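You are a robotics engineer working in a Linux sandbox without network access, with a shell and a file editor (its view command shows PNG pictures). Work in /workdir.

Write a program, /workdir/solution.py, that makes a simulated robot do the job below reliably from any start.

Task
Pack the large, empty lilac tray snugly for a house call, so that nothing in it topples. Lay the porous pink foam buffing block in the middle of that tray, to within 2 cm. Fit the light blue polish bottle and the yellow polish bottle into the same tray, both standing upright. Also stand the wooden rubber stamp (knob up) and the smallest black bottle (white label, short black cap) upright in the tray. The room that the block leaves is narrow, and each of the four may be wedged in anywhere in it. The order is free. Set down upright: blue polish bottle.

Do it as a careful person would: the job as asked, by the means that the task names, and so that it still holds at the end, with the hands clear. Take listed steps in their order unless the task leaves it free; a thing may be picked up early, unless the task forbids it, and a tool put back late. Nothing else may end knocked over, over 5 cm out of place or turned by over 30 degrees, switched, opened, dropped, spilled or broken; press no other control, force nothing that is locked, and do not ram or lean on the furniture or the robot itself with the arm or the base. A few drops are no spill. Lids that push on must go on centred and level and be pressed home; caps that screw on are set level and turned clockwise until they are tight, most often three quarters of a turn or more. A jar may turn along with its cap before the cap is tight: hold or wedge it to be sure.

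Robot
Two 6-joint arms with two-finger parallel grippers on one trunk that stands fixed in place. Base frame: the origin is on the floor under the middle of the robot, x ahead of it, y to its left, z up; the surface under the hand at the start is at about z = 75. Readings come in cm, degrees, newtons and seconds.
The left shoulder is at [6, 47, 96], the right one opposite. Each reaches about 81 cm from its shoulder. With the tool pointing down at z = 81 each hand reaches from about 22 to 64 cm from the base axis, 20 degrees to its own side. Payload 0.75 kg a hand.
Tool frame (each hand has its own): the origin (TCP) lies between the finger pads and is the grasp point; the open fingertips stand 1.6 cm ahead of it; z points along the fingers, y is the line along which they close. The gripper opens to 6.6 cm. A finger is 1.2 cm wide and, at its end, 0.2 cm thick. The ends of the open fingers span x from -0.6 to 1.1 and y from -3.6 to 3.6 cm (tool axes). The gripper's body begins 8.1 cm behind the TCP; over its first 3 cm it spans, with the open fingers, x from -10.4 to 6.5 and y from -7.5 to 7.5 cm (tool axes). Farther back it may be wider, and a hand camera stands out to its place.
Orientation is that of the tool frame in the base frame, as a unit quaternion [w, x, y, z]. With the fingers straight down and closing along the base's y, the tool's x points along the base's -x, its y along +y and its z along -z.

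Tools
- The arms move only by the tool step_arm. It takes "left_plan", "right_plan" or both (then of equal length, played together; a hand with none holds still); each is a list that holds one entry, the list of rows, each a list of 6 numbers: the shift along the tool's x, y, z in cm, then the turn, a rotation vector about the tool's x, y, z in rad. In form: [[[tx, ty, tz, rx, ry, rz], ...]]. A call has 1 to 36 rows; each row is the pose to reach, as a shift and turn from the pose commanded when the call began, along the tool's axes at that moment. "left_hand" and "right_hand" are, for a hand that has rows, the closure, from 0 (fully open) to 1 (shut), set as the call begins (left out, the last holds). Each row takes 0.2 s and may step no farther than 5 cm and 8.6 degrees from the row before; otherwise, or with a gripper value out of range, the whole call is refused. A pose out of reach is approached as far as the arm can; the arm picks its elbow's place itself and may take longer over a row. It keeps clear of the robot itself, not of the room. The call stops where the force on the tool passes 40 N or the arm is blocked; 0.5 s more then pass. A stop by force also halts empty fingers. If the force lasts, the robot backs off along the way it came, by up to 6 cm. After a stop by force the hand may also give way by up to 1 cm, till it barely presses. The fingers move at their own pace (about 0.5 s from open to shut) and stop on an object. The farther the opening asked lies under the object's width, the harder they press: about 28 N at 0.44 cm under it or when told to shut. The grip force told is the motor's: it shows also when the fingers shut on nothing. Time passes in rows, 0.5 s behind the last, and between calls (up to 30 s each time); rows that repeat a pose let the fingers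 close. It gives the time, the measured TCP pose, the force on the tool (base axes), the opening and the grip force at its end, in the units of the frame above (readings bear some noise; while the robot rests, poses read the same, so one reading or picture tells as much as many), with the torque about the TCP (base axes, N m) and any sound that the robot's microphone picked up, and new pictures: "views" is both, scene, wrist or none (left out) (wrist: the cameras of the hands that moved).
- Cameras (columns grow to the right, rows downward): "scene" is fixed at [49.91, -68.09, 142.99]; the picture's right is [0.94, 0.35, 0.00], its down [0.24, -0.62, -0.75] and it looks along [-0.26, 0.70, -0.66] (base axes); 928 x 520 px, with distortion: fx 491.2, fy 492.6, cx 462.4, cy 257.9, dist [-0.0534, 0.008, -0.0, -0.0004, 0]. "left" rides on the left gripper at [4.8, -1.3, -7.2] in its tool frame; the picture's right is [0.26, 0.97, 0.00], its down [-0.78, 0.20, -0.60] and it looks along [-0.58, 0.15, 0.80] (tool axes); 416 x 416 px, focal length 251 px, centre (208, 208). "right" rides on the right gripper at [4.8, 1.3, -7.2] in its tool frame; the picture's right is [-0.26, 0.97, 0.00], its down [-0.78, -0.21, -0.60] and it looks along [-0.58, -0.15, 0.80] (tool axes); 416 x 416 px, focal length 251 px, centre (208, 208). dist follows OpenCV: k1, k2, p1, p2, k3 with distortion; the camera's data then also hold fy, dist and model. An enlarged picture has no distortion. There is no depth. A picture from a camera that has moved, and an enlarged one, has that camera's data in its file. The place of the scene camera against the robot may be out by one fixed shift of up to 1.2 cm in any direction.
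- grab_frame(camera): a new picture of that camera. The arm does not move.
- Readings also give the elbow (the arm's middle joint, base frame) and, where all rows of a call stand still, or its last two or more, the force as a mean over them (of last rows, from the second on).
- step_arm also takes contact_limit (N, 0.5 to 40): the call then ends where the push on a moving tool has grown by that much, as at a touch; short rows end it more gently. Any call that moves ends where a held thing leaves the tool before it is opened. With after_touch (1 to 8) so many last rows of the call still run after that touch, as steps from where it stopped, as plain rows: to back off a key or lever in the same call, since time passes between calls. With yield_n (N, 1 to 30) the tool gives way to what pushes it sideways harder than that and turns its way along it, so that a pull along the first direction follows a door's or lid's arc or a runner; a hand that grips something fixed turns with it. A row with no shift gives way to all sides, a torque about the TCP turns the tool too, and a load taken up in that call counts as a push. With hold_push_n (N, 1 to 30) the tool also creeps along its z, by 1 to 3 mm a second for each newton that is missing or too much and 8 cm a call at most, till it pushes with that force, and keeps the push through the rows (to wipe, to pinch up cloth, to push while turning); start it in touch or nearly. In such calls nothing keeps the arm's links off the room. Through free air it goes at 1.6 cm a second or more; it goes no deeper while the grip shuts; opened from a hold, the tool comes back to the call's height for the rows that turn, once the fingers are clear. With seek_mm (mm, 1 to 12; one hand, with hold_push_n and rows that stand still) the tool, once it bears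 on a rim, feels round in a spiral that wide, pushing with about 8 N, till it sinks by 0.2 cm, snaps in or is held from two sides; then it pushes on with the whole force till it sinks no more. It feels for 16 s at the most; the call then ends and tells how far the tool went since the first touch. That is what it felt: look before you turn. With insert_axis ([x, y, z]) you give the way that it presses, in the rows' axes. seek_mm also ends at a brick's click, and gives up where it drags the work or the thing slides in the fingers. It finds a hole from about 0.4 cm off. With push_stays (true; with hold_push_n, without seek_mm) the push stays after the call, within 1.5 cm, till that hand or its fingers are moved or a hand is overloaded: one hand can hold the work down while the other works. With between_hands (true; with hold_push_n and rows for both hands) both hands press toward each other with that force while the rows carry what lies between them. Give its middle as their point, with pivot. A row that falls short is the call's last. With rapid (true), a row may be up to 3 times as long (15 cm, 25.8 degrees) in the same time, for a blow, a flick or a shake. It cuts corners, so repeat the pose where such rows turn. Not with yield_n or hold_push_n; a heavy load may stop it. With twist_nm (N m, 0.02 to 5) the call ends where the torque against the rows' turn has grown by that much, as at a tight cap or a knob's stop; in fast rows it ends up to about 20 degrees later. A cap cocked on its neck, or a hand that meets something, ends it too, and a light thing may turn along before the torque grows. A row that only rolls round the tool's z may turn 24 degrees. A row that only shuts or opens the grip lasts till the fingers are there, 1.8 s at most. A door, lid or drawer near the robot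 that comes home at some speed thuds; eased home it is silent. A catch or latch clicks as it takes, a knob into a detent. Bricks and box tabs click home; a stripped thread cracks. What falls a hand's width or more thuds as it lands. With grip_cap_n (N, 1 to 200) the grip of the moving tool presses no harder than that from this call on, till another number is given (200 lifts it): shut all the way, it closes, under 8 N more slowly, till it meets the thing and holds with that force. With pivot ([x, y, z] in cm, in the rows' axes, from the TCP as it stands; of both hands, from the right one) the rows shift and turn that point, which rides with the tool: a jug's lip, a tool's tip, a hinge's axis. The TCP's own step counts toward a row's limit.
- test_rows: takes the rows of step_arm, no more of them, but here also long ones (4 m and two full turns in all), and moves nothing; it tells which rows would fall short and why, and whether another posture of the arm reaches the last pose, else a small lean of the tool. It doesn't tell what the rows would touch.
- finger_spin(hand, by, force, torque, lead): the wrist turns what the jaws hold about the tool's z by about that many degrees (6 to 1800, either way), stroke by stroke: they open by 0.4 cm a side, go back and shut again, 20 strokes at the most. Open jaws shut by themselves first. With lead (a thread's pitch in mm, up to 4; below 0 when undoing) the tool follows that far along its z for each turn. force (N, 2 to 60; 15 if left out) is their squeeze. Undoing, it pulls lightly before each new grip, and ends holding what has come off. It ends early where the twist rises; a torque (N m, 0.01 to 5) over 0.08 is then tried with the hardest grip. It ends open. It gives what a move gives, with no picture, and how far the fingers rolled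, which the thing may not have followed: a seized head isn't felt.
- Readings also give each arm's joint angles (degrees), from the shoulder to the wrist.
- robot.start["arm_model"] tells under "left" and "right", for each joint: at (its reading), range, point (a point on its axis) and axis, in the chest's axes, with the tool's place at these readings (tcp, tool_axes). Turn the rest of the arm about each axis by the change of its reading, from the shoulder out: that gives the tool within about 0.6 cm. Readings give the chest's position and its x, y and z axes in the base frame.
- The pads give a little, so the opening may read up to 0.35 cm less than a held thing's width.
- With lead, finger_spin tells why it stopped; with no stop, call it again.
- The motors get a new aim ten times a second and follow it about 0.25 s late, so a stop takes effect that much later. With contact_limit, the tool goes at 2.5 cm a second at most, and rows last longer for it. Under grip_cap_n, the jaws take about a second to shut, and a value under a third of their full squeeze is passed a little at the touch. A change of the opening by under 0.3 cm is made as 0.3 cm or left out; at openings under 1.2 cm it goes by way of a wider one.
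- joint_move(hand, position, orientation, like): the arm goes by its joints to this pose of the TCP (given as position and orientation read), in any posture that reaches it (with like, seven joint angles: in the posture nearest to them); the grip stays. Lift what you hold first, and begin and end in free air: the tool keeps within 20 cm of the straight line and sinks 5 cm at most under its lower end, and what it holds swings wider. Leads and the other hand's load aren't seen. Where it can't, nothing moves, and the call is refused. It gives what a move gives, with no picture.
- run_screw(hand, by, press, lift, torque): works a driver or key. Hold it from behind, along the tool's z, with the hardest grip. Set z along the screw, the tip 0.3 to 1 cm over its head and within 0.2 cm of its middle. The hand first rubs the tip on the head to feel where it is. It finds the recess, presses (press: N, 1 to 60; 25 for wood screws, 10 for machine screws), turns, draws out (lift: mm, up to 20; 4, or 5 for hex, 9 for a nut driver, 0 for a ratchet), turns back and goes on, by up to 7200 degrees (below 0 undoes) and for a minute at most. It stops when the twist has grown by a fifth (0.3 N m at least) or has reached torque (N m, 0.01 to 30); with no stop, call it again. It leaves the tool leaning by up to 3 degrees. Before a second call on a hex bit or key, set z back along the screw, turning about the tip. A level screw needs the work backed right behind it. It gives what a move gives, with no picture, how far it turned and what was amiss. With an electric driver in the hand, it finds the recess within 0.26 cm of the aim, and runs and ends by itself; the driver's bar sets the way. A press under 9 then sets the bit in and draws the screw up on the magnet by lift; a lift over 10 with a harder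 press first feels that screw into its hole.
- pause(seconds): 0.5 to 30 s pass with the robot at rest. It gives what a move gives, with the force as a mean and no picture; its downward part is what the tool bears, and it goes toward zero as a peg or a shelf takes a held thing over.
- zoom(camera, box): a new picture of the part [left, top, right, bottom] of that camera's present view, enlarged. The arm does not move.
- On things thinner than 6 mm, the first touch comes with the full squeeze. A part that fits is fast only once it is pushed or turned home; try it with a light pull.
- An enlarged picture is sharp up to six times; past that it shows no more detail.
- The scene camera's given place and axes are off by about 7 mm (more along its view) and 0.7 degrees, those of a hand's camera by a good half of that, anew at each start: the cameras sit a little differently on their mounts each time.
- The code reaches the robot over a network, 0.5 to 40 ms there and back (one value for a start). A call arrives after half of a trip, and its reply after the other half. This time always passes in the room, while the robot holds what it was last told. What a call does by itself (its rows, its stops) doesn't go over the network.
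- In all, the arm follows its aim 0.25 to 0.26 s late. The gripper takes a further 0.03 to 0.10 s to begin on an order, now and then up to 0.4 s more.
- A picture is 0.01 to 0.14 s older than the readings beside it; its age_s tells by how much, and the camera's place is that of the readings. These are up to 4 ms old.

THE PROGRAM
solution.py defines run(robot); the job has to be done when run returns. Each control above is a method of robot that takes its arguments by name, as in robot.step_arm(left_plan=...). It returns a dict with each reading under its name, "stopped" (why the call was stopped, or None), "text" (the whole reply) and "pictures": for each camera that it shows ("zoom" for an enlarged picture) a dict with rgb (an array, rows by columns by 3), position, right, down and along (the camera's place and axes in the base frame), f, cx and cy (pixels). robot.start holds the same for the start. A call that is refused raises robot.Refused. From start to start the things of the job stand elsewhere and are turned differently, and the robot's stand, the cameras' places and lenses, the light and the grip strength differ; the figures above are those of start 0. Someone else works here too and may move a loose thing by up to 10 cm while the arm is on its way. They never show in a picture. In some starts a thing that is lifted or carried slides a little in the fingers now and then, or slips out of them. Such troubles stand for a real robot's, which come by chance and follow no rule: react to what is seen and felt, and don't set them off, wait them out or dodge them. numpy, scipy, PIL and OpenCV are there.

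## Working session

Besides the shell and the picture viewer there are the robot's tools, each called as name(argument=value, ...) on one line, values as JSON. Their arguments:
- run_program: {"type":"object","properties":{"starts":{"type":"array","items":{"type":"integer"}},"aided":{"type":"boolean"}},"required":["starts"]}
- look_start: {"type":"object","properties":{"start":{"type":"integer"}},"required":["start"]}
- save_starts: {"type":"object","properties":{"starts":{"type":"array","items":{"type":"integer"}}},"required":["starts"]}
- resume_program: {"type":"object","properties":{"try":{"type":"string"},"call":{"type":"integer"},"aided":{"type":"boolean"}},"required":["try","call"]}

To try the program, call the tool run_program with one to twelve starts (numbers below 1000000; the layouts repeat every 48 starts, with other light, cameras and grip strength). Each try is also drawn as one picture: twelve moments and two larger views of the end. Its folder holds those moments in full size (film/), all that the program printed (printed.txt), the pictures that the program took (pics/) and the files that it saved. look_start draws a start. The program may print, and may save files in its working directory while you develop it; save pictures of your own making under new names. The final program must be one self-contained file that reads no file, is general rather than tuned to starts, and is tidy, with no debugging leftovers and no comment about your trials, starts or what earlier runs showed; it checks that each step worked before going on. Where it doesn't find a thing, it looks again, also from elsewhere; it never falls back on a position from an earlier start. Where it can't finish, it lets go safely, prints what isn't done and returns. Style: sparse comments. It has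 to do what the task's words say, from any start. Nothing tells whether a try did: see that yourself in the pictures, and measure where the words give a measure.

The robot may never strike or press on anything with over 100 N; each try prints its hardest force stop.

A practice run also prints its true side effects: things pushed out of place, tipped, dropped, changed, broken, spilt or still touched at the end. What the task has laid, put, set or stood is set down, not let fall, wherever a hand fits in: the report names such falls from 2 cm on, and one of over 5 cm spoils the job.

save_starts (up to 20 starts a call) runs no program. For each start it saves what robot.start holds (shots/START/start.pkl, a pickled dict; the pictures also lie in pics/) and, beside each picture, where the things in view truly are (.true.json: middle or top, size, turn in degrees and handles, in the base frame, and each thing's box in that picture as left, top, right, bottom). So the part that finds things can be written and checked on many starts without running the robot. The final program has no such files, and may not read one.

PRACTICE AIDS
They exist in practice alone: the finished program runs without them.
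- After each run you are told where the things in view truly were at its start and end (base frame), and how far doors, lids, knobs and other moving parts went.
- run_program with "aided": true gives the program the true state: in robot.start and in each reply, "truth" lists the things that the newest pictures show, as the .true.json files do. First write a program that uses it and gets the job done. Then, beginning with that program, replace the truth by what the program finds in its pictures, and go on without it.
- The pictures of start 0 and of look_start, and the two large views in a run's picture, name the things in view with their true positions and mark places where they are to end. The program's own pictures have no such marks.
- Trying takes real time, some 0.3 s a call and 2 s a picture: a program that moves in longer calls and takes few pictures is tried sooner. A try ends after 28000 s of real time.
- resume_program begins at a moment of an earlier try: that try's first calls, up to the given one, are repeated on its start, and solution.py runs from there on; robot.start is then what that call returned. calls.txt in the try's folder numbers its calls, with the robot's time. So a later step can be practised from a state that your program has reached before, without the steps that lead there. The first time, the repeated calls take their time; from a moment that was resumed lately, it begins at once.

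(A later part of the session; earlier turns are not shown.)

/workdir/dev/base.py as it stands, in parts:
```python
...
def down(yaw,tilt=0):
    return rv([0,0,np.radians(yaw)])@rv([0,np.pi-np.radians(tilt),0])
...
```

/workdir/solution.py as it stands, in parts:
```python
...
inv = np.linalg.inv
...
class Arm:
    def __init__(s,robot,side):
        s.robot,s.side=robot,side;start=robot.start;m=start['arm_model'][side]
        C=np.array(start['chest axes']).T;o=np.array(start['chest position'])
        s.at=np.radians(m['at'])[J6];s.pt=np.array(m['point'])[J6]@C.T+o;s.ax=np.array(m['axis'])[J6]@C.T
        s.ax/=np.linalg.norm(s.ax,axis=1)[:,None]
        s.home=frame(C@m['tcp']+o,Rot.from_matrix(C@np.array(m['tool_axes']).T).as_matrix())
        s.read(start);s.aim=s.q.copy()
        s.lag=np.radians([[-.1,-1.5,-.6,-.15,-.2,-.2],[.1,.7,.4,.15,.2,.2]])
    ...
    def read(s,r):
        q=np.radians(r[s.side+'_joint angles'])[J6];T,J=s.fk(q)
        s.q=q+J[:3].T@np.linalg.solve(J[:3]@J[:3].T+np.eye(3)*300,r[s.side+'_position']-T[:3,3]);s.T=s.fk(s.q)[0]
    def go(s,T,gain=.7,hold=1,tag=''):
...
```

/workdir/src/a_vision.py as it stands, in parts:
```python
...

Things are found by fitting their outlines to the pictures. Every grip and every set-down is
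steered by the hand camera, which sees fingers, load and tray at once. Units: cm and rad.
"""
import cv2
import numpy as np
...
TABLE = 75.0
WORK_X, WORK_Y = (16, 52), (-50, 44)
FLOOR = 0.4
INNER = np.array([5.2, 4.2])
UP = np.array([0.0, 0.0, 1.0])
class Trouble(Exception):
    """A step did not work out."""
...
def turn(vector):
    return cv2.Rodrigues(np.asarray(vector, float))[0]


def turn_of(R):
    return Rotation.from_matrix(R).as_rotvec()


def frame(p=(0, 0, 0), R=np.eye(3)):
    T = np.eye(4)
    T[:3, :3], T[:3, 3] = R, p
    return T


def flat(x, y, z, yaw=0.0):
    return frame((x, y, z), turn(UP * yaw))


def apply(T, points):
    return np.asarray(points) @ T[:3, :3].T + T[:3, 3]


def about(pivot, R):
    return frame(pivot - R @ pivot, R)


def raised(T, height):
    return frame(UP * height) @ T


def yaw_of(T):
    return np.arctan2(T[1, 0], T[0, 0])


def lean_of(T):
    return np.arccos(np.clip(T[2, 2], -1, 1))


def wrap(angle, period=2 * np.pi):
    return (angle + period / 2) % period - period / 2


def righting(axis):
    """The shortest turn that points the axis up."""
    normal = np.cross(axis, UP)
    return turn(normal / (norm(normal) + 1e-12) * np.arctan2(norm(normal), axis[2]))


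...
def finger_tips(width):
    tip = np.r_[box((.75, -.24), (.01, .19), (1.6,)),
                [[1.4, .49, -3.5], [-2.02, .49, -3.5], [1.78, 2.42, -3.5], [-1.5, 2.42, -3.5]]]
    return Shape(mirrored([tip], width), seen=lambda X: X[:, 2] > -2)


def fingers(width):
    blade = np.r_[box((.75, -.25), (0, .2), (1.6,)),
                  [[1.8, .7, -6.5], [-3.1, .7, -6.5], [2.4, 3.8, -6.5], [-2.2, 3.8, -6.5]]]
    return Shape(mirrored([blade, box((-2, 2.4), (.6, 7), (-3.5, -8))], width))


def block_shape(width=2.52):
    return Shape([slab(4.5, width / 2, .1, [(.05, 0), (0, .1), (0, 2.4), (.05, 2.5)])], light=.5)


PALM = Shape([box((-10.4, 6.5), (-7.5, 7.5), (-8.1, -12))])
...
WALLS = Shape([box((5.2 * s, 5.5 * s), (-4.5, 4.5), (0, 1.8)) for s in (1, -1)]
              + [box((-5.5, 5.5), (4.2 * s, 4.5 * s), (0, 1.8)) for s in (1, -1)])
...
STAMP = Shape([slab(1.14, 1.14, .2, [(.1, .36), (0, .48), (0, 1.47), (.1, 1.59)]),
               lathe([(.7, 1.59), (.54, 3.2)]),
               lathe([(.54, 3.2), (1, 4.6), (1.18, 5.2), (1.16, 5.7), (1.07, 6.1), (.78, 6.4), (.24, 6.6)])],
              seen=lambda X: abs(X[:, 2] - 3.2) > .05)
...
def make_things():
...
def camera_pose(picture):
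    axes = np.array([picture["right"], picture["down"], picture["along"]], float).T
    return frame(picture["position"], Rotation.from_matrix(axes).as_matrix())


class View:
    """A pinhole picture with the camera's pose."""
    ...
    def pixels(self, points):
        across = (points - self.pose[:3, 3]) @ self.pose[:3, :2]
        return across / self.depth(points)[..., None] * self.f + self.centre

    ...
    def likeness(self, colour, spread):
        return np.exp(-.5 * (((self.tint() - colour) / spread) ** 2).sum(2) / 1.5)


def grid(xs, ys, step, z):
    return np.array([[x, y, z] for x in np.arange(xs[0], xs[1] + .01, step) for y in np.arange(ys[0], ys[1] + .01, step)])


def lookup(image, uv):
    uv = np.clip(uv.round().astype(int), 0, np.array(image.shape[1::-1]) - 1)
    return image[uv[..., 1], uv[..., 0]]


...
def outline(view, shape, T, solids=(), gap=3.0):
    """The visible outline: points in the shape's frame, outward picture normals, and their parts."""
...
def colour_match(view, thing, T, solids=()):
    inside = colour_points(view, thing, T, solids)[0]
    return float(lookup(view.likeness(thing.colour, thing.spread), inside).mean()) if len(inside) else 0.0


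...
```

View /tmp/a.png

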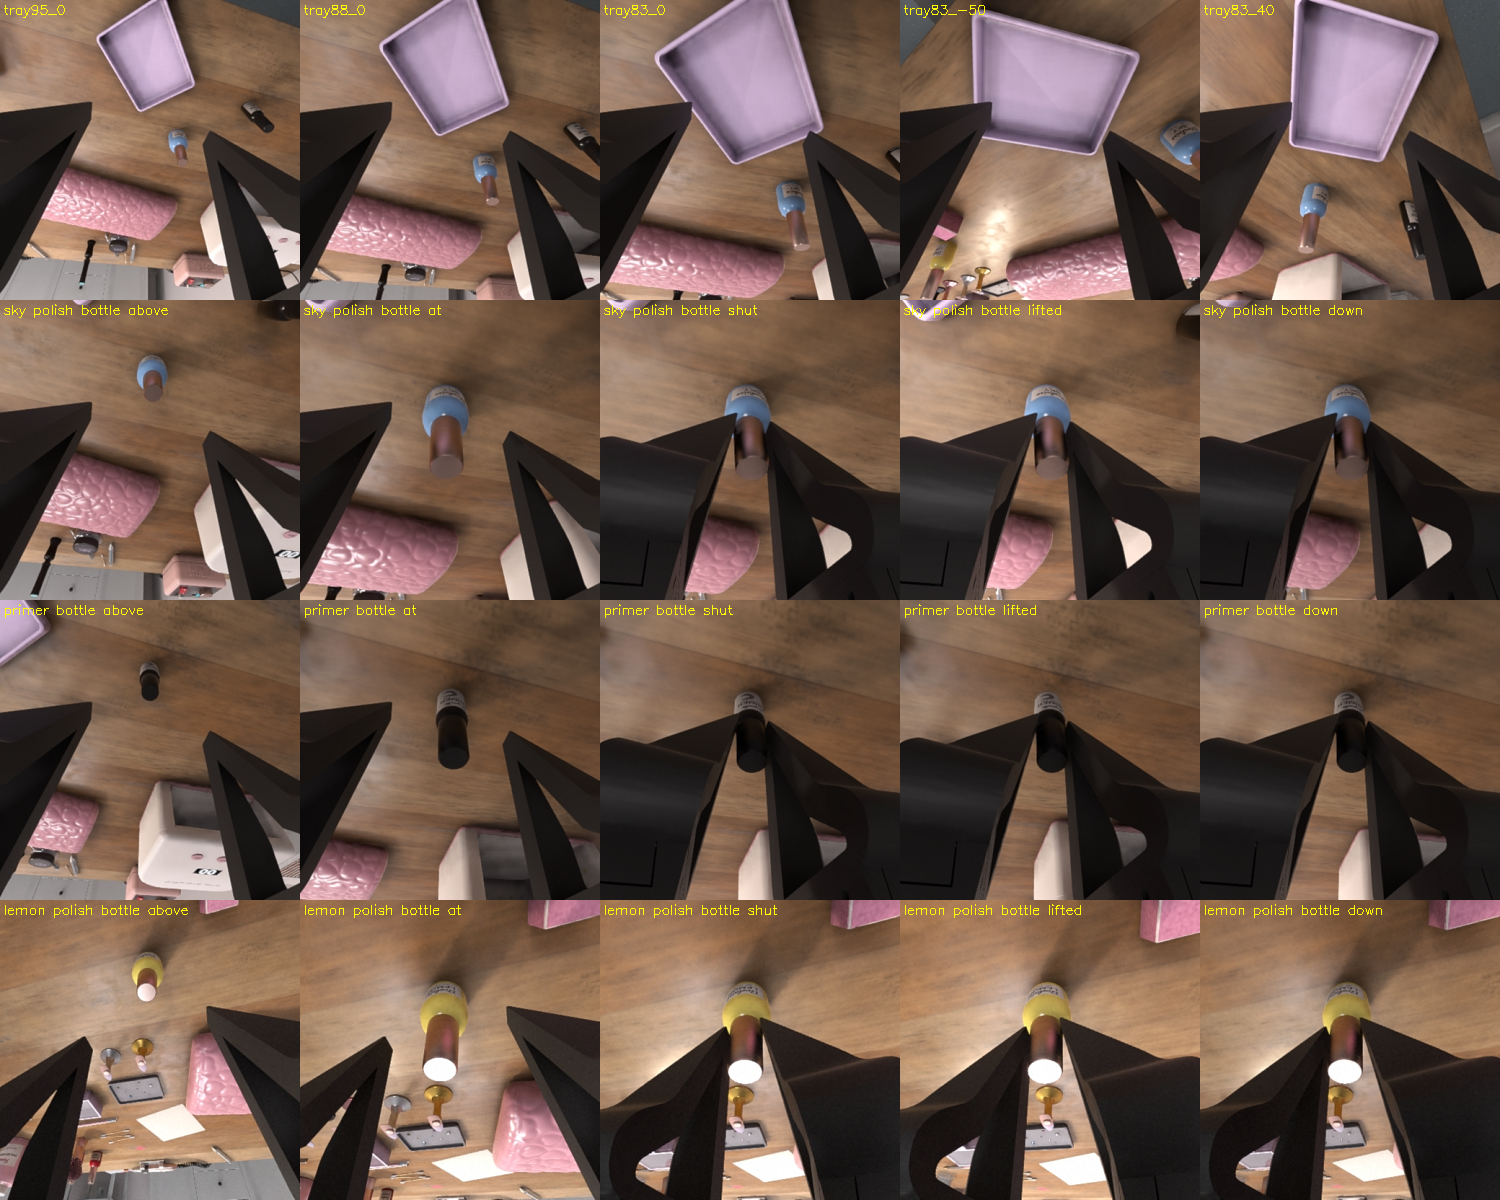

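```bash
cd /workdir && df -h /workdir | tail -1 && cat > src/b_arm.py <<'E'


# ---------------------------------------------------------------- arms

JOINTS = [0, 1, 3, 4, 5, 6]
OPEN = 6.6
FRICTION = np.radians([[-.1, -1.55, -.55, -.15, -.2, -.2], [.1, .7, .4, .15, .2, .2]])


def pointing(heading, tilt=0.0):
    """The tool pointing down, then tilted toward the heading; its camera trails."""
    return turn(UP * heading) @ turn([0, np.pi - tilt, 0])


def twist(T):
    return np.r_[T[:3, 3], turn_of(T[:3, :3])]


class Arm:
    """Moves to true tool poses: allows for joint friction and for the error of the readings."""

    def __init__(self, robot, side):
        self.robot, self.side = robot, side
        model = robot.start["arm_model"][side]
        chest = frame(robot.start["chest position"], np.array(robot.start["chest axes"]).T)
        self.zero, self.limits = np.radians(model["at"])[JOINTS], np.radians(model["range"])[JOINTS].T
        self.points = apply(chest, model["point"])[JOINTS]
        self.axes = np.array([chest[:3, :3] @ model["axis"][j] / norm(model["axis"][j]) for j in JOINTS])
        self.home = chest @ frame(model["tcp"], Rotation.from_matrix(np.transpose(model["tool_axes"])).as_matrix())
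        self.shoulder, self.wrist = self.points[1], apply(inv(self.home), self.points[4])
        self.rest = frame(self.shoulder * [1, .85, 1] + [22, 0, 8], pointing(0))
        self.skew, self.shift, self.doubt = np.eye(3), np.zeros(3), .06
        self.lag, self.load, self.held = FRICTION.copy(), None, None
        self.read(robot.start)
        self.aim = self.q
        self.mount = inv(self.pose) @ camera_pose(robot.start["pictures"][side])

    def forward(self, q):
        """Tool pose as read, and its Jacobian."""
        T, axes, points = np.eye(4), [], []
        for axis, point, angle in zip(self.axes, self.points, q - self.zero):
            axes.append(T[:3, :3] @ axis)
            points.append(apply(T, point))
            T = T @ about(point, turn(axis * angle))
        T = T @ self.home
        return T, np.r_[np.cross(axes, T[:3, 3] - points).T, np.transpose(axes)]

    def true(self, q):
        T = self.forward(q)[0]
        return frame(T[:3, 3] + self.shift, self.skew @ T[:3, :3])

    @property
    def pose(self):
        return self.true(self.q)

    def correct(self, T):
        """Take it that the tool is truly at T."""
        read = self.forward(self.q)[0]
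        self.skew, self.shift = T[:3, :3] @ read[:3, :3].T, T[:3, 3] - read[:3, 3]

    def bearing(self, T):
        """Distance and direction of the wrist from the shoulder, and the tool's heading against that."""
        out = apply(T, self.wrist) - self.shoulder
        direction = np.arctan2(out[1], out[0])
        return norm(out), direction, wrap(np.arctan2(-T[0, 1], T[1, 1]) - direction)

    def solve(self, T, q=None):
        """Joint angles for a tool pose, or None."""
        T = frame(T[:3, 3] - self.shift, self.skew.T @ T[:3, :3])
        if q is None:
            swing, roll = np.subtract(self.bearing(T)[1:], self.bearing(self.home)[1:])
            q = self.zero + self.axes[:, 2] * [swing, 0, 0, 0, 0, roll]
        for _ in range(25):
            F, J = self.forward(q)
            error = np.r_[T[:3, 3] - F[:3, 3], turn_of(T[:3, :3] @ F[:3, :3].T)]
            if abs(error).max() < 1e-3:
                return q if (q > self.limits[0] + .03).all() and (q < self.limits[1] - .03).all() else None
            step = np.linalg.lstsq(J, error, rcond=None)[0]
            q = q + step / max(1, abs(step).max() / .4)
        return None

    def strain(self, T):
        """A cost for working near the ends of the arm's range."""
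        reach, _, roll = self.bearing(frame(T[:3, 3] - self.shift, self.skew.T @ T[:3, :3]))
        return (max(0, reach - 54) / 3) ** 2 + 100 * max(0, reach - 58.3) + .1 * roll ** 2 + 30 * max(0, abs(roll) - 2.6)

    def read(self, reply):
        q = np.radians(reply[self.side + "_joint angles"])[JOINTS]
        T, J = self.forward(q)
        rounding = reply[self.side + "_position"] - T[:3, 3]
        self.q = q + J[:3].T @ np.linalg.solve(J[:3] @ J[:3].T + 300 * np.eye(3), rounding)
        self.width = reply[self.side + "_width"]

    def step(self, rows, **options):
        try:
            reply = self.robot.step_arm(**{self.side + "_plan": [np.array(rows).tolist()]}, **options)
        except self.robot.Refused as refusal:
            raise Trouble(f"a move of the {self.side} arm was refused: {refusal}")
        self.read(reply)
        if reply["stopped"]:
            self.aim = self.q
            raise Trouble(f"the {self.side} arm was stopped: {reply['stopped']}")

    def move(self, T, pace=2.0, touching=False):
        """Go in a straight line, aiming each joint past its goal by what friction will hold back."""
        goal, begin, q, lag = self.solve(T), self.pose, self.q, self.aim - self.q
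        if goal is None:
            raise Trouble(f"the {self.side} arm cannot reach {T[:3, 3].round()}")
        count = int(max(norm(T[:3, 3] - begin[:3, 3]) / pace, abs(goal - q).max() / .08)) + 2
        aims = [self.aim]
        for u in (1 - np.cos(np.pi * np.arange(1, count + 1) / count)) / 2:
            blend = self.q + u * (goal - self.q)
            ahead = self.solve(frame(begin[:3, 3] + u * (T - begin)[:3, 3], self.true(blend)[:3, :3]), blend)
            ahead = blend if ahead is None else ahead
            rate = (ahead - q) * count if count > 2 else goal - self.q
            way = np.sign(rate) * (abs(rate) > .001)
            q, lag = ahead, np.where(way > 0, self.lag[1], np.where(way < 0, self.lag[0], lag))
            jump = twist(inv(self.forward(aims[-1])[0]) @ self.forward(q + lag)[0])
            aims += list(np.linspace(aims[-1], q + lag, int(max(norm(jump[:3]) / 4.5, norm(jump[3:]) / .135)) + 2)[1:])
        for k in range(1, len(aims), 30):
            back, part = inv(self.forward(self.aim)[0]), aims[k:k + 30]
            self.aim = part[-1]
            self.step([twist(back @ self.forward(a)[0]) for a in part + part[-1:]])
        if not touching:
            self.learn(way)

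    def learn(self, way):
        for j in np.flatnonzero(way):
            side = int(way[j] > 0)
            miss = self.aim[j] - self.q[j] - self.lag[side, j]
            self.lag[side, j] = np.clip(self.lag[side, j] + .4 * miss, *(FRICTION[side, j] + np.array([-.015, .015])))
        self.aim = np.clip(self.aim, self.q + self.lag[0] - .006, self.q + self.lag[1] + .006)

    def settle(self, T, tolerance=.3, pace=2.0):
        """Move until the fingertips, or the foot of the load, are within the tolerance."""
        point = self.held[:3, 3] if self.load else np.zeros(3)
        for _ in range(4):
            self.move(T, pace)
            miss = norm((apply(self.pose, point) - apply(T, point)) * [1, 1, .5])
            if miss < tolerance:
                return
        if miss > tolerance + .6:
            raise Trouble(f"the {self.side} arm stays {miss:.1f} cm short")

    def jaws(self, width, force=15):
        self.step(np.zeros((7 if width == 0 else 3, 6)), grip_cap_n=force,
                  **{self.side + "_hand": float(np.clip(1 - width / OPEN, 0, 1))})

    def view(self):
        return View(self.robot.grab_frame(camera=self.side)["pictures"][self.side], self.pose @ self.mount)

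    def calibrate(self):
        """Find how the camera sits against the fingers, from two openings."""
        for width, spread in ((OPEN, .4), (3.0, .2)):
            self.jaws(width)
            view = self.view()
            view.pose = self.mount
            T, match = fit(view, finger_tips(self.width), np.eye(4), [spread] * 3 + [.005] * 3, tries=30, enough=.9)
            if match > .6:
                self.mount = inv(T) @ self.mount

    def solids(self):
        return fingers(self.width).solids(self.pose, .05)
E
cat > src/c_job.py <<'E'


# ---------------------------------------------------------------- room in the tray

# Places (x, y, yaw) in the tray for the block, two polish bottles, the stamp and the black bottle.
LAYOUT = np.array([[.21, -.83, -.151], [.03, 2.34, 0], [3.34, 1.84, 0], [-3.03, 2.64, 0], [-3.84, -2.84, 0]])
SIGNS = np.array([[1, 1], [1, -1], [-1, -1], [-1, 1]])


def spin(yaw):
    return np.array([[np.cos(yaw), -np.sin(yaw)], [np.sin(yaw), np.cos(yaw)]])


def corners(thing, place):
    return place[:2] + (SIGNS * thing.half) @ spin(place[2]).T


def distances(points, thing, place):
    out = abs((points - place[:2]) @ spin(place[2])) - thing.half
    return norm(np.maximum(out, 0), axis=1) + np.minimum(out.max(1), 0) - thing.radius


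def gaps(free, fixed):
    """The gaps from each free thing to the walls and to every other thing."""
    found, others = [], dict(fixed)
    for a, here in free.items():
        found += list((INNER - abs(corners(a, here))).min(0) - a.radius)
        found += [min(distances(corners(a, here), b, there).min() - a.radius,
                      distances(corners(b, there), a, here).min() - b.radius) for b, there in others.items()]
        others[a] = here
    return np.array(found)


def arrange(free, fixed):
    """Shift the places that are still free so that the narrowest gap is as wide as can be."""
    first = np.array(list(free.values()))

    def tightness(x):
        places = dict(zip(free, first + x.reshape(-1, 3) * [1, 1, .25]))
        astray = sum(max(0, norm(p[:2]) - 1.1) ** 2 for thing, p in places.items() if thing.half[0] > 3)
        return .05 * np.logaddexp.reduce(-gaps(places, fixed) / .05) + .01 * x @ x + astray

    x = minimize(tightness, np.zeros(first.size), method="L-BFGS-B", options=dict(maxiter=30)).x
    return dict(zip(free, first + x.reshape(-1, 3) * [1, 1, .25]))


# ---------------------------------------------------------------- the job

CARRY = 9.3
HOVER = TABLE + 12.5
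SPARE = 2.2
TILTS = np.radians([0, 12, 24, 34])


def hover(T):
    return raised(T, max(6.5, HOVER - T[2, 3]))


def likenesses(thing):
    """The turns about its own axis that leave the thing the same."""
    return [flat(0, 0, 0, a) for a in np.arange(0, 6.28, thing.period or np.pi / 12)]


def grasps(thing):
    """Tool poses in the thing's frame, each with a cost."""
    headings = np.arange(6) * np.pi / 12 if thing.shape is STAMP else [0]
    return [(frame(UP * thing.grip, pointing(h, tilt)) @ frame((-.2, 0, 0)), 4 * tilt ** 2)
            for h in headings for tilt in TILTS]


def surface(thing, T):
    """Points all over a thing's parts."""
    return apply(T, np.concatenate([np.r_[p[::4], (p[::4] + p[::-4]) / 2] for p in thing.shape.parts]))


def clearance(hand, T, points):
    """About how far the hand at T stays from the points."""
    points = apply(inv(T), points)
    return min((points @ planes[:, :3].T + planes[:, 3]).max(1).min(initial=9) for planes in hand)


class Job:
    def __init__(self, robot):
        self.robot = robot
        self.tray, *self.items = make_things()
        self.arms = [Arm(robot, side) for side in ("left", "right")]
        self.slots, self.packed = {}, {}
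        self.scene_shift = np.zeros(3)

    # ---- seeing

    def in_tray(self, place):
        return self.tray.pose @ flat(place[0], place[1], FLOOR, place[2])

    def place_of(self, T):
        T = inv(self.tray.pose) @ T
        return np.array([T[0, 3], T[1, 3], yaw_of(T)])

    def in_the_way(self, thing, arm=None):
        """The solids that may hide the thing."""
        solids = arm.solids() if arm else []
        for other in self.items:
            if other is not thing and other.pose is not None:
                solids += other.shape.solids(other.pose, .08)
        if thing is not self.tray and self.tray.pose is not None:
            solids += WALLS.solids(self.tray.pose, .05)
        return solids

    def survey(self, view):
        for thing in (self.tray, *self.items):
            taken = [other.pose[:3, 3] for other in self.items if other.pose is not None and other is not thing]
            T, score = detect(view, thing, grid(WORK_X, WORK_Y, 5, TABLE), taken=taken)
            if score > .35:
                thing.pose = flat(T[0, 3], T[1, 3], TABLE, yaw_of(T))

    def sight(self, arm, view, thing, spread):
        """Fit a resting thing near its known place. As it rests level, it also shows how the hand leans."""
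        guess, tcp, solids = thing.pose, arm.pose[:3, 3], self.in_the_way(thing, arm)
        sigma = [spread, spread, min(spread, .6), arm.doubt, arm.doubt, min(.25, .15 * spread) if thing.period else .005]
        T, match = fit(view, thing.shape, guess, sigma, solids, np.r_[guess[:2, 3], tcp[2]], tries=int(6 + 10 * spread))
        if match < .5 or colour_match(view, thing, T, solids) < .1:
            return False
        fix = about(tcp, righting(T[:3, :3] @ guess[2, :3]))
        fix[2, 3] += guess[2, 3] - (fix @ T)[2, 3]
        arm.correct(fix @ arm.pose)
        arm.doubt = max(.012, arm.doubt * (.3 if thing is self.tray else .7))
        view.pose, thing.pose = fix @ view.pose, fix @ T
        if arm.load:
            arm.load.pose = arm.pose @ arm.held
        for other, place in self.packed.items():
            other.pose = self.in_tray(place)
        return True

    def seek(self, arm, view, thing):
        """Find a thing anywhere around its known place in this picture."""
        if self.sight(arm, view, thing, 1.3):
            return True
        T, score = detect(view, thing, thing.pose[:3, 3] + grid((-12, 12), (-12, 12), 4, 0),
                          solids=self.in_the_way(thing, arm), slack=arm.doubt, tile=4)
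        if score < .4:
            return False
        thing.pose = flat(T[0, 3], T[1, 3], TABLE, yaw_of(T))
        return self.sight(arm, view, thing, 1.0)

    def find(self, thing):
        view = View(self.robot.grab_frame(camera="scene")["pictures"]["scene"])
        view.pose = frame(self.scene_shift) @ view.pose
        taken = [other.pose[:3, 3] for other in self.items if other is not thing]
        T, score = detect(view, thing, grid(WORK_X, WORK_Y, 5, TABLE), taken=taken)
        if score < .35:
            raise Trouble(f"the {thing.name} is not to be seen")
        thing.pose = flat(T[0, 3], T[1, 3], TABLE, yaw_of(T))

    def sight_load(self, arm, view):
        """Measure how the load sits in the fingers."""
        thing, tool = arm.load, arm.pose
        if arm.width < thing.width - .9:
            arm.load = None
            raise Trouble(f"the {thing.name} is not in the fingers")
        shape = block_shape(arm.width + .15) if thing is self.items[0] else thing.shape
        own = copy(view)
        own.pose = arm.mount
        solids = [planes @ tool for planes in self.in_the_way(thing, arm)]
        sigma = [.12, .08, .3, .012, .04, .04 if thing.period else .003]
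        T, match = fit(own, shape, arm.held, sigma, solids, np.zeros(3), tries=4, enough=.7)
        if match < .6:
            T, match = fit(own, shape, arm.held, np.multiply(sigma, [3, 2, 3, 2, 4, 3]), solids, np.zeros(3), tries=20)
        if match > .45:
            arm.held = T
        thing.pose = tool @ arm.held
        return match > .45

    def sight_packed(self, arm, view, spread=.15):
        """Measure where the packed things stand; gives those that are in view but not where they should be."""
        amiss = []
        for thing in self.packed:
            solids = self.in_the_way(thing, arm)
            if len(outline(view, thing.shape, thing.pose, solids)[0]) < 40:
                continue
            sigma = [spread, spread, .02, .003, .003, .3 * spread if thing.period else .003]
            T, match = fit(view, thing.shape, thing.pose, sigma, solids, tries=4, enough=.7)
            if match > .5:
                self.packed[thing] = self.place_of(T)
                thing.pose = self.in_tray(self.packed[thing])
            else:
                amiss.append(thing)
        return amiss

    # ---- planning

    def best_turn(self, arm, thing, T, grasp, opening, points, check=True):
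        """The cheapest of the equal ways to hold the thing at T: its cost and the turn."""
        hand = fingers(opening).planes + PALM.planes
        found = []
        for same in likenesses(thing):
            tool = T @ same @ grasp
            cost = max(arm.strain(tool), arm.strain(raised(tool, CARRY)))
            if cost < 60:
                room = clearance(hand, tool, points)
                found.append((cost + 3 * max(0, 1 - room) ** 2 + 30 * max(0, .3 - room), same))
        for cost, same in sorted(found, key=lambda f: f[0]):
            if not check or all(arm.solve(raised(T @ same @ grasp, h)) is not None for h in (0, CARRY)):
                return cost, same
        return np.inf, None

    def transfers(self, thing, here, there, neighbours, arms, check=True):
        """The cheapest way to take a thing from one pose to another: cost, arm, grasp and both turns."""
        points = np.concatenate([surface(other, T) for other, T in neighbours.items() if other is not thing])
        best = (np.inf, None, None, None, None)
        for arm in arms:
            for grasp, cost in grasps(thing):
                if cost < best[0]:
                    ends = [(0, None) if T is None else self.best_turn(arm, thing, T, grasp, thing.width + spare, points, check)
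                            for T, spare in ((here, SPARE), (there, .9))]
                    best = min(best, (cost + ends[0][0] + ends[1][0], arm, grasp, ends[0][1], ends[1][1]), key=lambda b: b[0])
        return best

    def choose_layout(self):
        """Of the layout's mirror images, take the one that is easiest to fill."""
        block, blue, yellow, stamp, black = self.items
        options = []
        for sx, sy in SIGNS:
            slots = dict(zip((block, blue, yellow, stamp, black), LAYOUT * [sx, sy, sx * sy]))
            neighbours, cost = {self.tray: self.tray.pose}, 0
            for thing, place in slots.items():
                cost += self.transfers(thing, None, self.in_tray(place), neighbours, self.arms, False)[0]
                neighbours[thing] = self.in_tray(place)
            options.append((cost, slots))
        self.slots = min(options, key=lambda o: o[0])[1]

    def rearrange(self):
        free = {thing: place for thing, place in self.slots.items() if thing not in self.packed}
        self.slots.update(arrange(free, self.packed))

    def free_spots(self, thing):
        """Bare places on the table that both arms reach, the best first."""
        view, spots = self.overview, []
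        bare = view.likeness((0, 0, 0), (.08, .1, .45))
        others = np.concatenate([surface(other, other.pose) for other in (self.tray, *self.items) if other is not thing])
        patch = grid((-3, 3), (-3, 3), 1, 0) * [1 + thing.half[0] / 6, 1, 1]
        for p in grid((26, 42), (-14, 14), 2, TABLE):
            room = norm(others[:, :2] - p[:2], axis=1).min() - thing.half[0] - thing.radius
            far = max(norm(p[:2] - arm.shoulder[:2]) for arm in self.arms)
            cost = (max(0, 5 - room) ** 2 / 2 + (max(0, far - 54) / 4) ** 2
                    + 5 * (1 - lookup(bare, view.pixels(p + patch)).mean()))
            spots.append((cost, flat(*p)))
        return [T for _, T in sorted(spots, key=lambda s: s[0])[:4]]

    def plan(self, thing):
        """Straight into the tray if one arm can do it well, else to a spot where the other arm takes over."""
        neighbours = {other: other.pose for other in (self.tray, *self.items)}
        slot = self.in_tray(self.slots[thing])
        best, spot = self.transfers(thing, thing.pose, slot, neighbours, self.arms), None
        least = best[0]
        for T in self.free_spots(thing) if least > 4 else []:
            first = self.transfers(thing, thing.pose, T, neighbours, self.arms)
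            cost = 2 + first[0] + self.transfers(thing, T, slot, neighbours, self.arms, False)[0]
            if cost < least:
                best, spot, least = first, T, cost
        if best[0] > 60:
            raise Trouble(f"there is no way to take hold of the {thing.name}")
        return (*best[1:], spot)

    # ---- handling

    def park(self, arm):
        if norm(arm.pose[:3, 3] - arm.rest[:3, 3]) > 3:
            if arm.pose[2, 3] < HOVER - 1:
                arm.move(raised(arm.pose, HOVER - arm.pose[2, 3]))
            arm.move(arm.rest, 3)

    def use(self, arm):
        self.park(self.arms[arm is self.arms[0]])

    def look_at_tray(self):
        arm = min(self.arms, key=lambda a: norm(a.shoulder - self.tray.pose[:3, 3]))
        self.use(arm)
        for _ in range(3):
            heading = arm.bearing(frame(self.tray.pose[:3, 3], pointing(0)))[1]
            arm.move(self.tray.pose @ flat(0, 0, 0, heading - yaw_of(self.tray.pose))
                     @ frame((-1, 0, 15), pointing(0, .15)), 3)
            if self.seek(arm, arm.view(), self.tray):
                return arm
            self.park(arm)
            self.find(self.tray)
        raise Trouble("the tray is not to be seen")

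    def pick(self, thing):
        """Take hold of the thing; gives the arm, and the turn and the spot for setting it down."""
        for _ in range(5):
            arm, grasp, same, same_there, spot = self.plan(thing)
            thing.pose = before = thing.pose @ same
            self.use(arm)
            arm.jaws(OPEN)
            arm.move(hover(thing.pose @ grasp), 3)
            if not self.seek(arm, arm.view(), thing):
                self.park(arm)
                self.find(thing)
            elif norm(thing.pose[:3, 3] - before[:3, 3]) < 1.6 and abs(wrap(yaw_of(thing.pose) - yaw_of(before))) < .25:
                break
        else:
            raise Trouble(f"the {thing.name} is not to be seen from above")
        arm.jaws(thing.width + SPARE)
        for height, tolerance in ((thing.height - thing.grip + 2.6, .4), (0, .15)):
            for _ in range(3):
                arm.settle(raised(thing.pose @ grasp, height), tolerance, 1.2)
                if not self.sight(arm, arm.view(), thing, .4):
                    raise Trouble(f"the {thing.name} is no longer under the hand")
                if norm((arm.pose - raised(thing.pose @ grasp, height))[:3, 3]) < tolerance + .15:
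                    break
        arm.jaws(0, thing.force)
        arm.load, arm.held = thing, inv(arm.pose) @ thing.pose
        arm.held[1, 3] = 0
        self.sight_load(arm, arm.view())
        return arm, same_there, spot

    def lower(self, arm, goal, stages, watch):
        """Bring the load down in stages, looking and correcting at each; then let go and rise."""
        thing = arm.load
        for height, tolerance in stages:
            for _ in range(4):
                arm.settle(raised(goal(), height) @ inv(arm.held), .7 * tolerance, 1.2)
                watch(height)
                if norm((thing.pose - raised(goal(), height))[:3, 3] * [1, 1, .3]) < tolerance:
                    break
        arm.move(raised(goal(), -.2) @ inv(arm.held), .5, touching=True)
        watch(0)
        arm.jaws(max(arm.width, thing.width) + .9)
        arm.load = None
        rise = thing.height - thing.grip + 2.4
        arm.move(raised(arm.pose, rise), 1.0)
        arm.jaws(OPEN)
        arm.move(raised(arm.pose, max(3, HOVER - arm.pose[2, 3])))

    def bring(self, thing):
        arm, same, spot = self.pick(thing)
        arm.move(raised(arm.pose, CARRY), 1.5)
        self.sight_load(arm, arm.view())
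        if spot is not None:
            arm.move(raised(spot @ same, CARRY) @ inv(arm.held))
            self.lower(arm, lambda: spot @ same, ((1.5, .6),), lambda _: self.sight_load(arm, arm.view()))
            thing.pose = spot @ same
            if not self.sight(arm, arm.view(), thing, .5):
                raise Trouble(f"the {thing.name} does not stand where it was set down")
            return

        def watch(height):
            view = arm.view()
            self.sight_load(arm, view)
            if not self.sight(arm, view, self.tray, .25) and not (height > 5 and self.seek(arm, view, self.tray)):
                raise Trouble("the tray is not under the hand")
            if height > 3:
                self.sight_packed(arm, view)
                self.rearrange()

        arm.move(raised(self.in_tray(self.slots[thing]) @ same, CARRY) @ inv(arm.held))
        self.lower(arm, lambda: self.in_tray(self.slots[thing]) @ same,
                   ((CARRY - FLOOR, .3), (4.4, .15), (2.8, .12), (1.6, .12), (.5, .12)), watch)
        self.packed[thing] = self.place_of(thing.pose)
        view = arm.view()
        self.sight(arm, view, self.tray, .3)
        amiss = self.sight_packed(arm, view, .25)
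        if amiss:
            print("amiss", [t.name for t in amiss])

    def run(self):
        self.overview = View(self.robot.start["pictures"]["scene"])
        self.survey(self.overview)
        for arm in self.arms:
            arm.calibrate()
            arm.jaws(OPEN)
        before = self.tray.pose[:3, 3]
        self.look_at_tray()
        shift = self.tray.pose[:3, 3] - before
        if norm(shift) < 4:
            self.scene_shift = shift
            self.overview.pose = frame(shift) @ self.overview.pose
            for thing in self.items:
                thing.pose = frame(shift) @ thing.pose
        self.choose_layout()
        for thing in self.slots:
            self.rearrange()
            for _ in range(3):
                if thing not in self.packed:
                    self.bring(thing)
        for arm in self.arms:
            self.park(arm)


def run(robot):
    try:
        Job(robot).run()
    except Trouble as trouble:
        print("Not done:", trouble)
E
sed -i 's/^import cv2$/from copy import copy\n\nimport cv2/' src/a_vision.py
cat > dev/suffix.py <<'E'


# ================= development logging
import pickle as _pk, time as _tm, traceback as _tb
np.set_printoptions(precision=2, suppress=True, linewidth=200)
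_L, _S = [], dict(call=0, truth={}, t0=_tm.time(), time=0)
_NM = {'swab tray': 'tray', 'buffing block': 'buffing block', 'sky polish bottle': 'blue bottle',
       'lemon polish bottle': 'yellow bottle', 'rubber stamp': 'stamp', 'primer bottle': 'black bottle'}


class _Robot:
    def __init__(s, r):
        s.r, s.start, s.Refused = r, r.start, r.Refused

    def __getattr__(s, name):
        def call(**k):
            o = getattr(s.r, name)(**k)
            _S['call'] += 1
            _S['time'] = o.get('time', _S['time'])
            for t in o.get('truth') or []:
                if t['name'] in _NM and 'centre' in t:
                    _S['truth'][_NM[t['name']]] = t
            if name == 'step_arm':
                _L.append(dict(kind='step', call=_S['call'], r={a: b for a, b in o.items() if a not in ('pictures', 'text', 'truth')}))
            return o
        return call


def _say(*a):
    print(f"[{_S['call']:3d} {_S['time']:5.0f}s]", *a)


_vi = View.__init__
def _view_init(s, picture, pose=None):
    _vi(s, picture, pose)
    s.call = _S['call']
    _L.append(dict(kind='view', call=s.call, f=s.f, centre=s.centre, pose=s.pose.copy(), truth=dict(_S['truth']),
                   png=cv2.imencode('.jpg', s.rgb[..., ::-1], [cv2.IMWRITE_JPEG_QUALITY, 97, cv2.IMWRITE_JPEG_SAMPLING_FACTOR, cv2.IMWRITE_JPEG_SAMPLING_FACTOR_444])[1]))
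View.__init__ = _view_init

_fit = fit
def fit(view, shape, guess, sigma, solids=(), pivot=None, tries=10, enough=.85):
    T, m = _fit(view, shape, guess, sigma, solids, pivot, tries, enough)
    import sys
    fr = sys._getframe(1)
    th = fr.f_locals.get('thing')
    uv = view.pixels(apply(T, outline(view, shape, T, solids)[0]))
    _L.append(dict(kind='fit', call=view.call, by=fr.f_code.co_name, name=th.name if th else 'fingers', pose=view.pose.copy(), guess=guess, sigma=sigma,
                   solids=[s.astype(np.float32) for s in solids], pivot=pivot, T=T, match=m, uv=uv, parts=shape.parts if shape.light == .5 else None))
    d = T[:3, 3] - guess[:3, 3]
    _say('   fit', fr.f_code.co_name, th.name if th else 'fingers', f'm={m:.2f} n={len(uv)}', 'd', d, 'rot', np.degrees(turn_of(T[:3, :3] @ guess[:3, :3].T)).round(1))
    return T, m

_det = detect
def detect(view, thing, places, lying=False, *a, **k):
    T, s = _det(view, thing, places, lying, *a, **k)
    _say('   detect', thing.name, 'lying' if lying else '', f'{s:.2f}', None if T is None else T[:3, 3])
    if T is not None:
        _L.append(dict(kind='fit', call=view.call, by='detect', name=thing.name, T=T, match=s, uv=view.pixels(apply(T, outline(view, thing.shape, T)[0]))))
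    return T, s

_mv = Arm.move
def _move(s, T, *a, **k):
    q0, aim0, lag0 = s.q, s.aim, s.lag.copy()
    _mv(s, T, *a, **k)
    p = s.held[:3, 3] if s.load else np.zeros(3)
    e = apply(s.pose, p) - apply(T, p)
    _L.append(dict(kind='move', call=_S['call'], side=s.side, T=T, q0=q0, aim0=aim0, lag0=lag0, goal=s.solve(T), q=s.q, aim=s.aim, e=e, k=k, load=bool(s.load)))
    _say('  move', s.side[0], apply(T, p), 'miss', e, 'w', s.width)
Arm.move = _move

_tr = Trouble.__init__
def _trouble(s, *a):
    _say('TROUBLE', *a)
    _tr(s, *a)
Trouble.__init__ = _trouble


def _rel(name):
    t = _S['truth']
    if 'tray' in t and name in t:
        c = spin(np.radians(t['tray']['yaw'])).T @ (np.array(t[name]['centre'][:2]) - t['tray']['centre'][:2])
        return np.r_[c, wrap(np.radians(t[name]['yaw'] - t['tray']['yaw']), np.pi), t[name]['tilt'], t[name]['foot_top_z'][0]]


def _wrap(name, show):
    f = getattr(Job, name, None)
    if f is None:
        return
    def g(s, *a, **k):
        o = f(s, *a, **k)
        show(s, o, *a)
        return o
    setattr(Job, name, g)


def _show_plan(s, o, thing, *a):
    arm, grasp, same, there, spot = o[:5]
    T = thing.pose @ same @ grasp
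    _say('PLAN', thing.name, arm.side, 'at', thing.pose[:3, 3], 'tilt', round(np.degrees(np.pi - lean_of(grasp))), 'reach/roll', np.array(arm.bearing(T))[[0, 2]],
         'spot', None if spot is None else spot[:3, 3], 'there', np.array(arm.bearing((s.in_tray(s.slots[thing]) if spot is None else spot) @ there @ grasp))[[0, 2]])


def _show_bring(s, o, thing, *a):
    _say('DONE', thing.name, 'skew', [np.degrees(turn_of(a.skew)).round(1) for a in s.arms], 'shift', [round(a.shift[2], 2) for a in s.arms], f"real {_tm.time() - _S['t0']:.0f}s")
    for t, p in s.packed.items():
        _say('   packed', t.name, p, 'slot', s.slots[t], 'true', _rel(t.name))


def _show_re(s, o):
    free = {t: p for t, p in s.slots.items() if t not in s.packed}
    if free:
        _say('   room', round(gaps(free, s.packed).min(), 2))


_wrap('plan', _show_plan); _wrap('bring', _show_bring); _wrap('rearrange', _show_re)
_run = run
def run(robot):
    try:
        _run(_Robot(robot))
    except Exception:
        print('CRASH', _tb.format_exc())
    _say('END', f"real {_tm.time() - _S['t0']:.0f}s")
    _pk.dump(_L, open('log.pkl', 'wb'))
E
cat > dev/build.sh <<'E'
#!/bin/bash
cd /workdir
if [ "$1" = final ]; then cat src/a_vision.py src/b_arm.py src/c_job.py > solution.py; else cat src/a_vision.py src/b_arm.py src/c_job.py dev/suffix.py > solution.py; fi
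python -c "import solution" && wc -l solution.py
E
chmod +x dev/build.sh; dev/build.sh
cat > dev/plantest.py <<'E'
import sys,pickle,json,time;sys.path.insert(0,'.');sys.path.insert(0,'dev')
src=''.join(open(f'src/{n}.py').read() for n in('a_vision','b_arm','c_job'));exec(src)
np.set_printoptions(precision=1,suppress=True,linewidth=200)
NM=['swab tray','buffing block','sky polish bottle','lemon polish bottle','rubber stamp','primer bottle']
class R: pass
for s in map(int,sys.argv[1:]):
    r=R();r.start=pickle.load(open(f'shots/{s}/start.pkl','rb'));j=Job(r);j.overview=View(r.start['pictures']['scene'])
    tr={t['name']:t for t in json.load(open(f'shots/{s}/pics/000_scene.true.json'))['things'] if t['name'] in NM}
    for th,n in zip((j.tray,*j.items),NM):th.pose=flat(*tr[n].get('centre',tr[n].get('top'))[:2],75,np.radians(tr[n]['yaw']))
    t0=time.time();j.choose_layout();o=f'{s:2d} {j.tray.pose[:2,3]} {time.time()-t0:.0f}s'
    for th in j.slots:
        j.rearrange()
        for k in range(3):
            try:arm,g,a,b,spot=j.plan(th)[:5]
            except Trouble as e:o+=' | FAIL';break
            goal=j.in_tray(j.slots[th]) if spot is None else spot
            pts=np.concatenate([surface(x,x.pose) for x in(j.tray,*j.items) if x is not th])
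            c=[clearance(fingers(th.width+w).planes+PALM.planes,T@g,pts) for T,w in((th.pose@a,SPARE),(goal@b,.9))]
            o+=f" |{th.name[:3]} {arm.side[0]}{'' if spot is None else spot[:2,3].astype(int)} t{np.degrees(np.pi-lean_of(g)):.0f} r{max(arm.bearing(th.pose@a@g)[0],arm.bearing(goal@b@g)[0]):.0f} c{min(c):.1f}"
            th.pose=goal@b
            if spot is None:j.packed[th]=j.slots[th];break
    print(o,f'{time.time()-t0:.0f}s',flush=True)
E
python dev/plantest.py 0 1 2 3
```

```text
/dev/vda        252G  1.7G   80G   2% /
1088 solution.py
 0 [29.3 10.2] 0s |buf r t24 r54 c0.4 |blu l t0 r45 c3.0 |yel r t24 r52 c1.2 |sta r t34 r55 c0.8 |bla l t0 r47 c1.8 1s
 1 [43.3 11.1] 0s |buf l t0 r54 c0.4 |blu l t0 r51 c2.5 |yel r[36  0] t12 r52 c7.0 |yel l t12 r52 c1.2 |sta r[30  4] t12 r53 c6.1 |sta l t0 r50 c1.1 |bla l t0 r51 c1.8 3s
 2 [38.5  9.9] 0s |buf l t12 r54 c0.4 |blu l t0 r48 c2.6 |yel r[26  2] t0 r53 c6.4 |yel l t0 r51 c1.5 |sta r[26  2] t0 r53 c5.7 |sta l t0 r50 c1.0 |bla l t0 r49 c1.8 3s
 3 [33.8 11.6] 0s |buf r[30 -2] t0 r51 c2.6 |buf l t12 r53 c0.4 |blu l t0 r49 c3.1 |yel r t34 r56 c0.4 |sta r[30  0] t0 r53 c5.7 |sta l t0 r53 c1.1 |bla l t0 r43 c1.6 3s
```

run_program(starts=[0], aided=true)

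```text
start 0: the program ran to its end; ended at 257 s after 218 calls; force stops 0; side effects: stamp is still touched; picture: runs/009_start0/film.png
truly, at the start (base frame, cm): buffing block middle [32.1, -11.0, 76.2], turned 0.0 degrees; swab tray top [29.3, 10.2, 75.4], turned -139.0 degrees; primer bottle middle [32.0, 27.0, 77.4], turned -90.0 degrees; rubber stamp middle [31.4, -41.0, 78.3], turned 47.0 degrees; sky polish bottle middle [40.0, 18.0, 77.4], turned -90.0 degrees; lemon polish bottle middle [40.0, -18.0, 77.4], turned -90.0 degrees; sky brush cap middle [40.0, 18.0, 78.9], turned -90.0 degrees; primer brush cap middle [32.0, 27.0, 78.7], turned -90.0 degrees; lemon brush cap middle [40.0, -18.0, 78.9], turned -90.0 degrees; swab tray middle [29.3, 10.2, 75.9], turned -139.0 degrees; practice nail middle [50.5, -21.5, 78.6], turned 0.0 degrees; ninety second button middle [52.0, 39.0, 85.0], slid to -0.0 (shut 0.0, open 0.2); gold nail stand middle [50.5, -21.5, 76.8], turned 0.0 degrees; practice nail middle [51.1, -26.7, 78.6], turned 0.0 degrees; sixty second button middle [52.0, 43.0, 85.0], slid to -0.0 (shut 0.0, open 0.2); practice nail middle [50.5, -31.9, 78.6], turned 0.0 degrees
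truly, at the end (base frame, cm): buffing block middle [29.8, 9.4, 76.6], turned 53.0 degrees; swab tray top [29.4, 10.2, 75.4], turned -139.0 degrees; primer bottle middle [32.0, 27.0, 77.4], turned -90.0 degrees; rubber stamp middle [29.9, 14.5, 78.9], turned 37.0 degrees; sky polish bottle middle [27.9, 12.1, 77.8], turned -109.0 degrees; lemon polish bottle middle [25.8, 9.6, 77.8], turned -67.0 degrees; sky brush cap middle [27.9, 12.1, 79.3], turned -109.0 degrees; lemon brush cap middle [25.8, 9.6, 79.3], turned -67.0 degrees; swab tray middle [29.4, 10.2, 75.9], turned -139.0 degrees; primer brush cap middle [32.0, 27.0, 78.7], turned -90.0 degrees; ninety second button middle [52.0, 39.0, 85.0], slid to -0.0 (shut 0.0, open 0.2); sixty second button middle [52.0, 43.0, 85.0], slid to -0.0 (shut 0.0, open 0.2); thirty second button middle [52.0, 47.0, 85.0], slid to -0.0 (shut 0.0, open 0.2); quilted arm rest middle [60.8, 3.4, 77.2]; gel curing lamp middle [57.5, 43.0, 80.0], turned -90.0 degrees; practice nail middle [50.5, -21.5, 78.6], turned 0.0 degrees
truly, parts that move: ninety second button slides from 0 (shut) to 2 (open) mm: -0 at the start, -0 to -0 on the way, -0 at the end; sixty second button slides from 0 (shut) to 2 (open) mm: -0 at the start, -0 to -0 on the way, -0 at the end; thirty second button slides from 0 (shut) to 2 (open) mm: -0 at the start, -0 to -0 on the way, -0 at the end
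0.01 -0.02] rot [-0.1  0.  -0.2]
[194   235s]   move r [30.41 14.11 78.2 ] miss [-0.09 -0.1  -0.18] w 1.92
[195   236s]   move r [30.41 14.11 78.2 ] miss [-0.03 -0.11 -0.18] w 1.92
[196   238s]   move r [30.41 14.11 78.2 ] miss [ 0.   -0.11 -0.17] w 1.92
[197   239s]   move r [30.41 14.11 78.2 ] miss [ 0.04 -0.12 -0.18] w 1.92
[198   239s]    fit sight_load stamp m=0.70 n=93 d [-0.01  0.01 -0.  ] rot [-0.1 -0.1 -0.1]
[198   239s]    fit sight tray m=0.99 n=70 d [-0.03 -0.01  0.02] rot [-0.   0.1  0.2]
[199   240s]   move r [30.38 14.1  78.2 ] miss [-0.02 -0.08 -0.12] w 1.92
[200   241s]   move r [30.38 14.1  78.2 ] miss [ 0.08 -0.07 -0.09] w 1.92
[201   242s]   move r [30.38 14.1  78.2 ] miss [-0.02 -0.15 -0.16] w 1.92
[202   243s]   move r [30.38 14.1  78.2 ] miss [0.07 0.02 0.01] w 1.92
[203   243s]    fit sight_load stamp m=0.71 n=103 d [ 0.  0. -0.] rot [-0.2 -0.  -0.2]
[203   243s]    fit sight tray m=0.99 n=69 d [ 0.    0.03 -0.02] rot [ 0.1  0.1 -0. ]
[204   245s]   move r [30.4  14.11 77.  ] miss [-0.11  0.01 -0.17] w 1.92
[205   246s]   move r [30.4  14.11 77.  ] miss [-0.08 -0.18 -0.29] w 1.92
[206   247s]   move r [30.4  14.11 77.  ] miss [0.05 0.08 0.02] w 1.92
[207   248s]   move r [30.4  14.11 77.  ] miss [-0.01 -0.29 -0.39] w 1.92
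[208   248s]    fit sight_load stamp m=0.77 n=48 d [ 0.04 -0.01 -0.04] rot [0.  0.2 0.2]
[208   248s]    fit sight tray m=0.98 n=76 d [ 0.01 -0.01  0.  ] rot [-0.   0.1 -0.1]
[209   249s]   move r [30.43 14.11 77.  ] miss [-0.03 -0.18 -0.24] w 1.92
[210   250s]   move r [30.43 14.11 77.  ] miss [-0.15 -0.11 -0.12] w 1.92
[211   251s]   move r [30.43 14.11 77.  ] miss [-0.14 -0.14 -0.12] w 1.92
[212   253s]   move r [30.43 14.11 77.  ] miss [-0.03 -0.03 -0.08] w 1.92
[213   253s]    fit sight_load stamp m=0.71 n=71 d [-0.02 -0.    0.03] rot [ 0.1  0.1 -0.1]
[213   253s]    fit sight tray m=0.99 n=69 d [0.01 0.01 0.01] rot [-0.  0.  0.]
[214   254s]   move r [30.44 14.12 75.9 ] miss [ 0.08 -0.34 -0.3 ] w 1.92
[215   255s]   move r [30.44 14.12 75.9 ] miss [ 0.06 -0.14 -0.22] w 1.92
[216   256s]   move r [30.44 14.12 75.9 ] miss [0.08 0.28 0.39] w 1.92
[217   257s]   move r [30.44 14.12 75.9 ] miss [-0.15 -0.06 -0.33] w 1.92
[218   257s]    fit sight_load stamp m=0.72 n=41 d [ 0.09 -0.01 -0.07] rot [ 0.1  1.  -0.1]
[218   257s]    fit sight tray m=0.98 n=49 d [ 0.03 -0.01  0.01] rot [ 0.  -0.  -0.1]
[218   257s] TROUBLE the tray is not under the hand
Not done: the tray is not under the hand
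[218   257s] END real 251s
```

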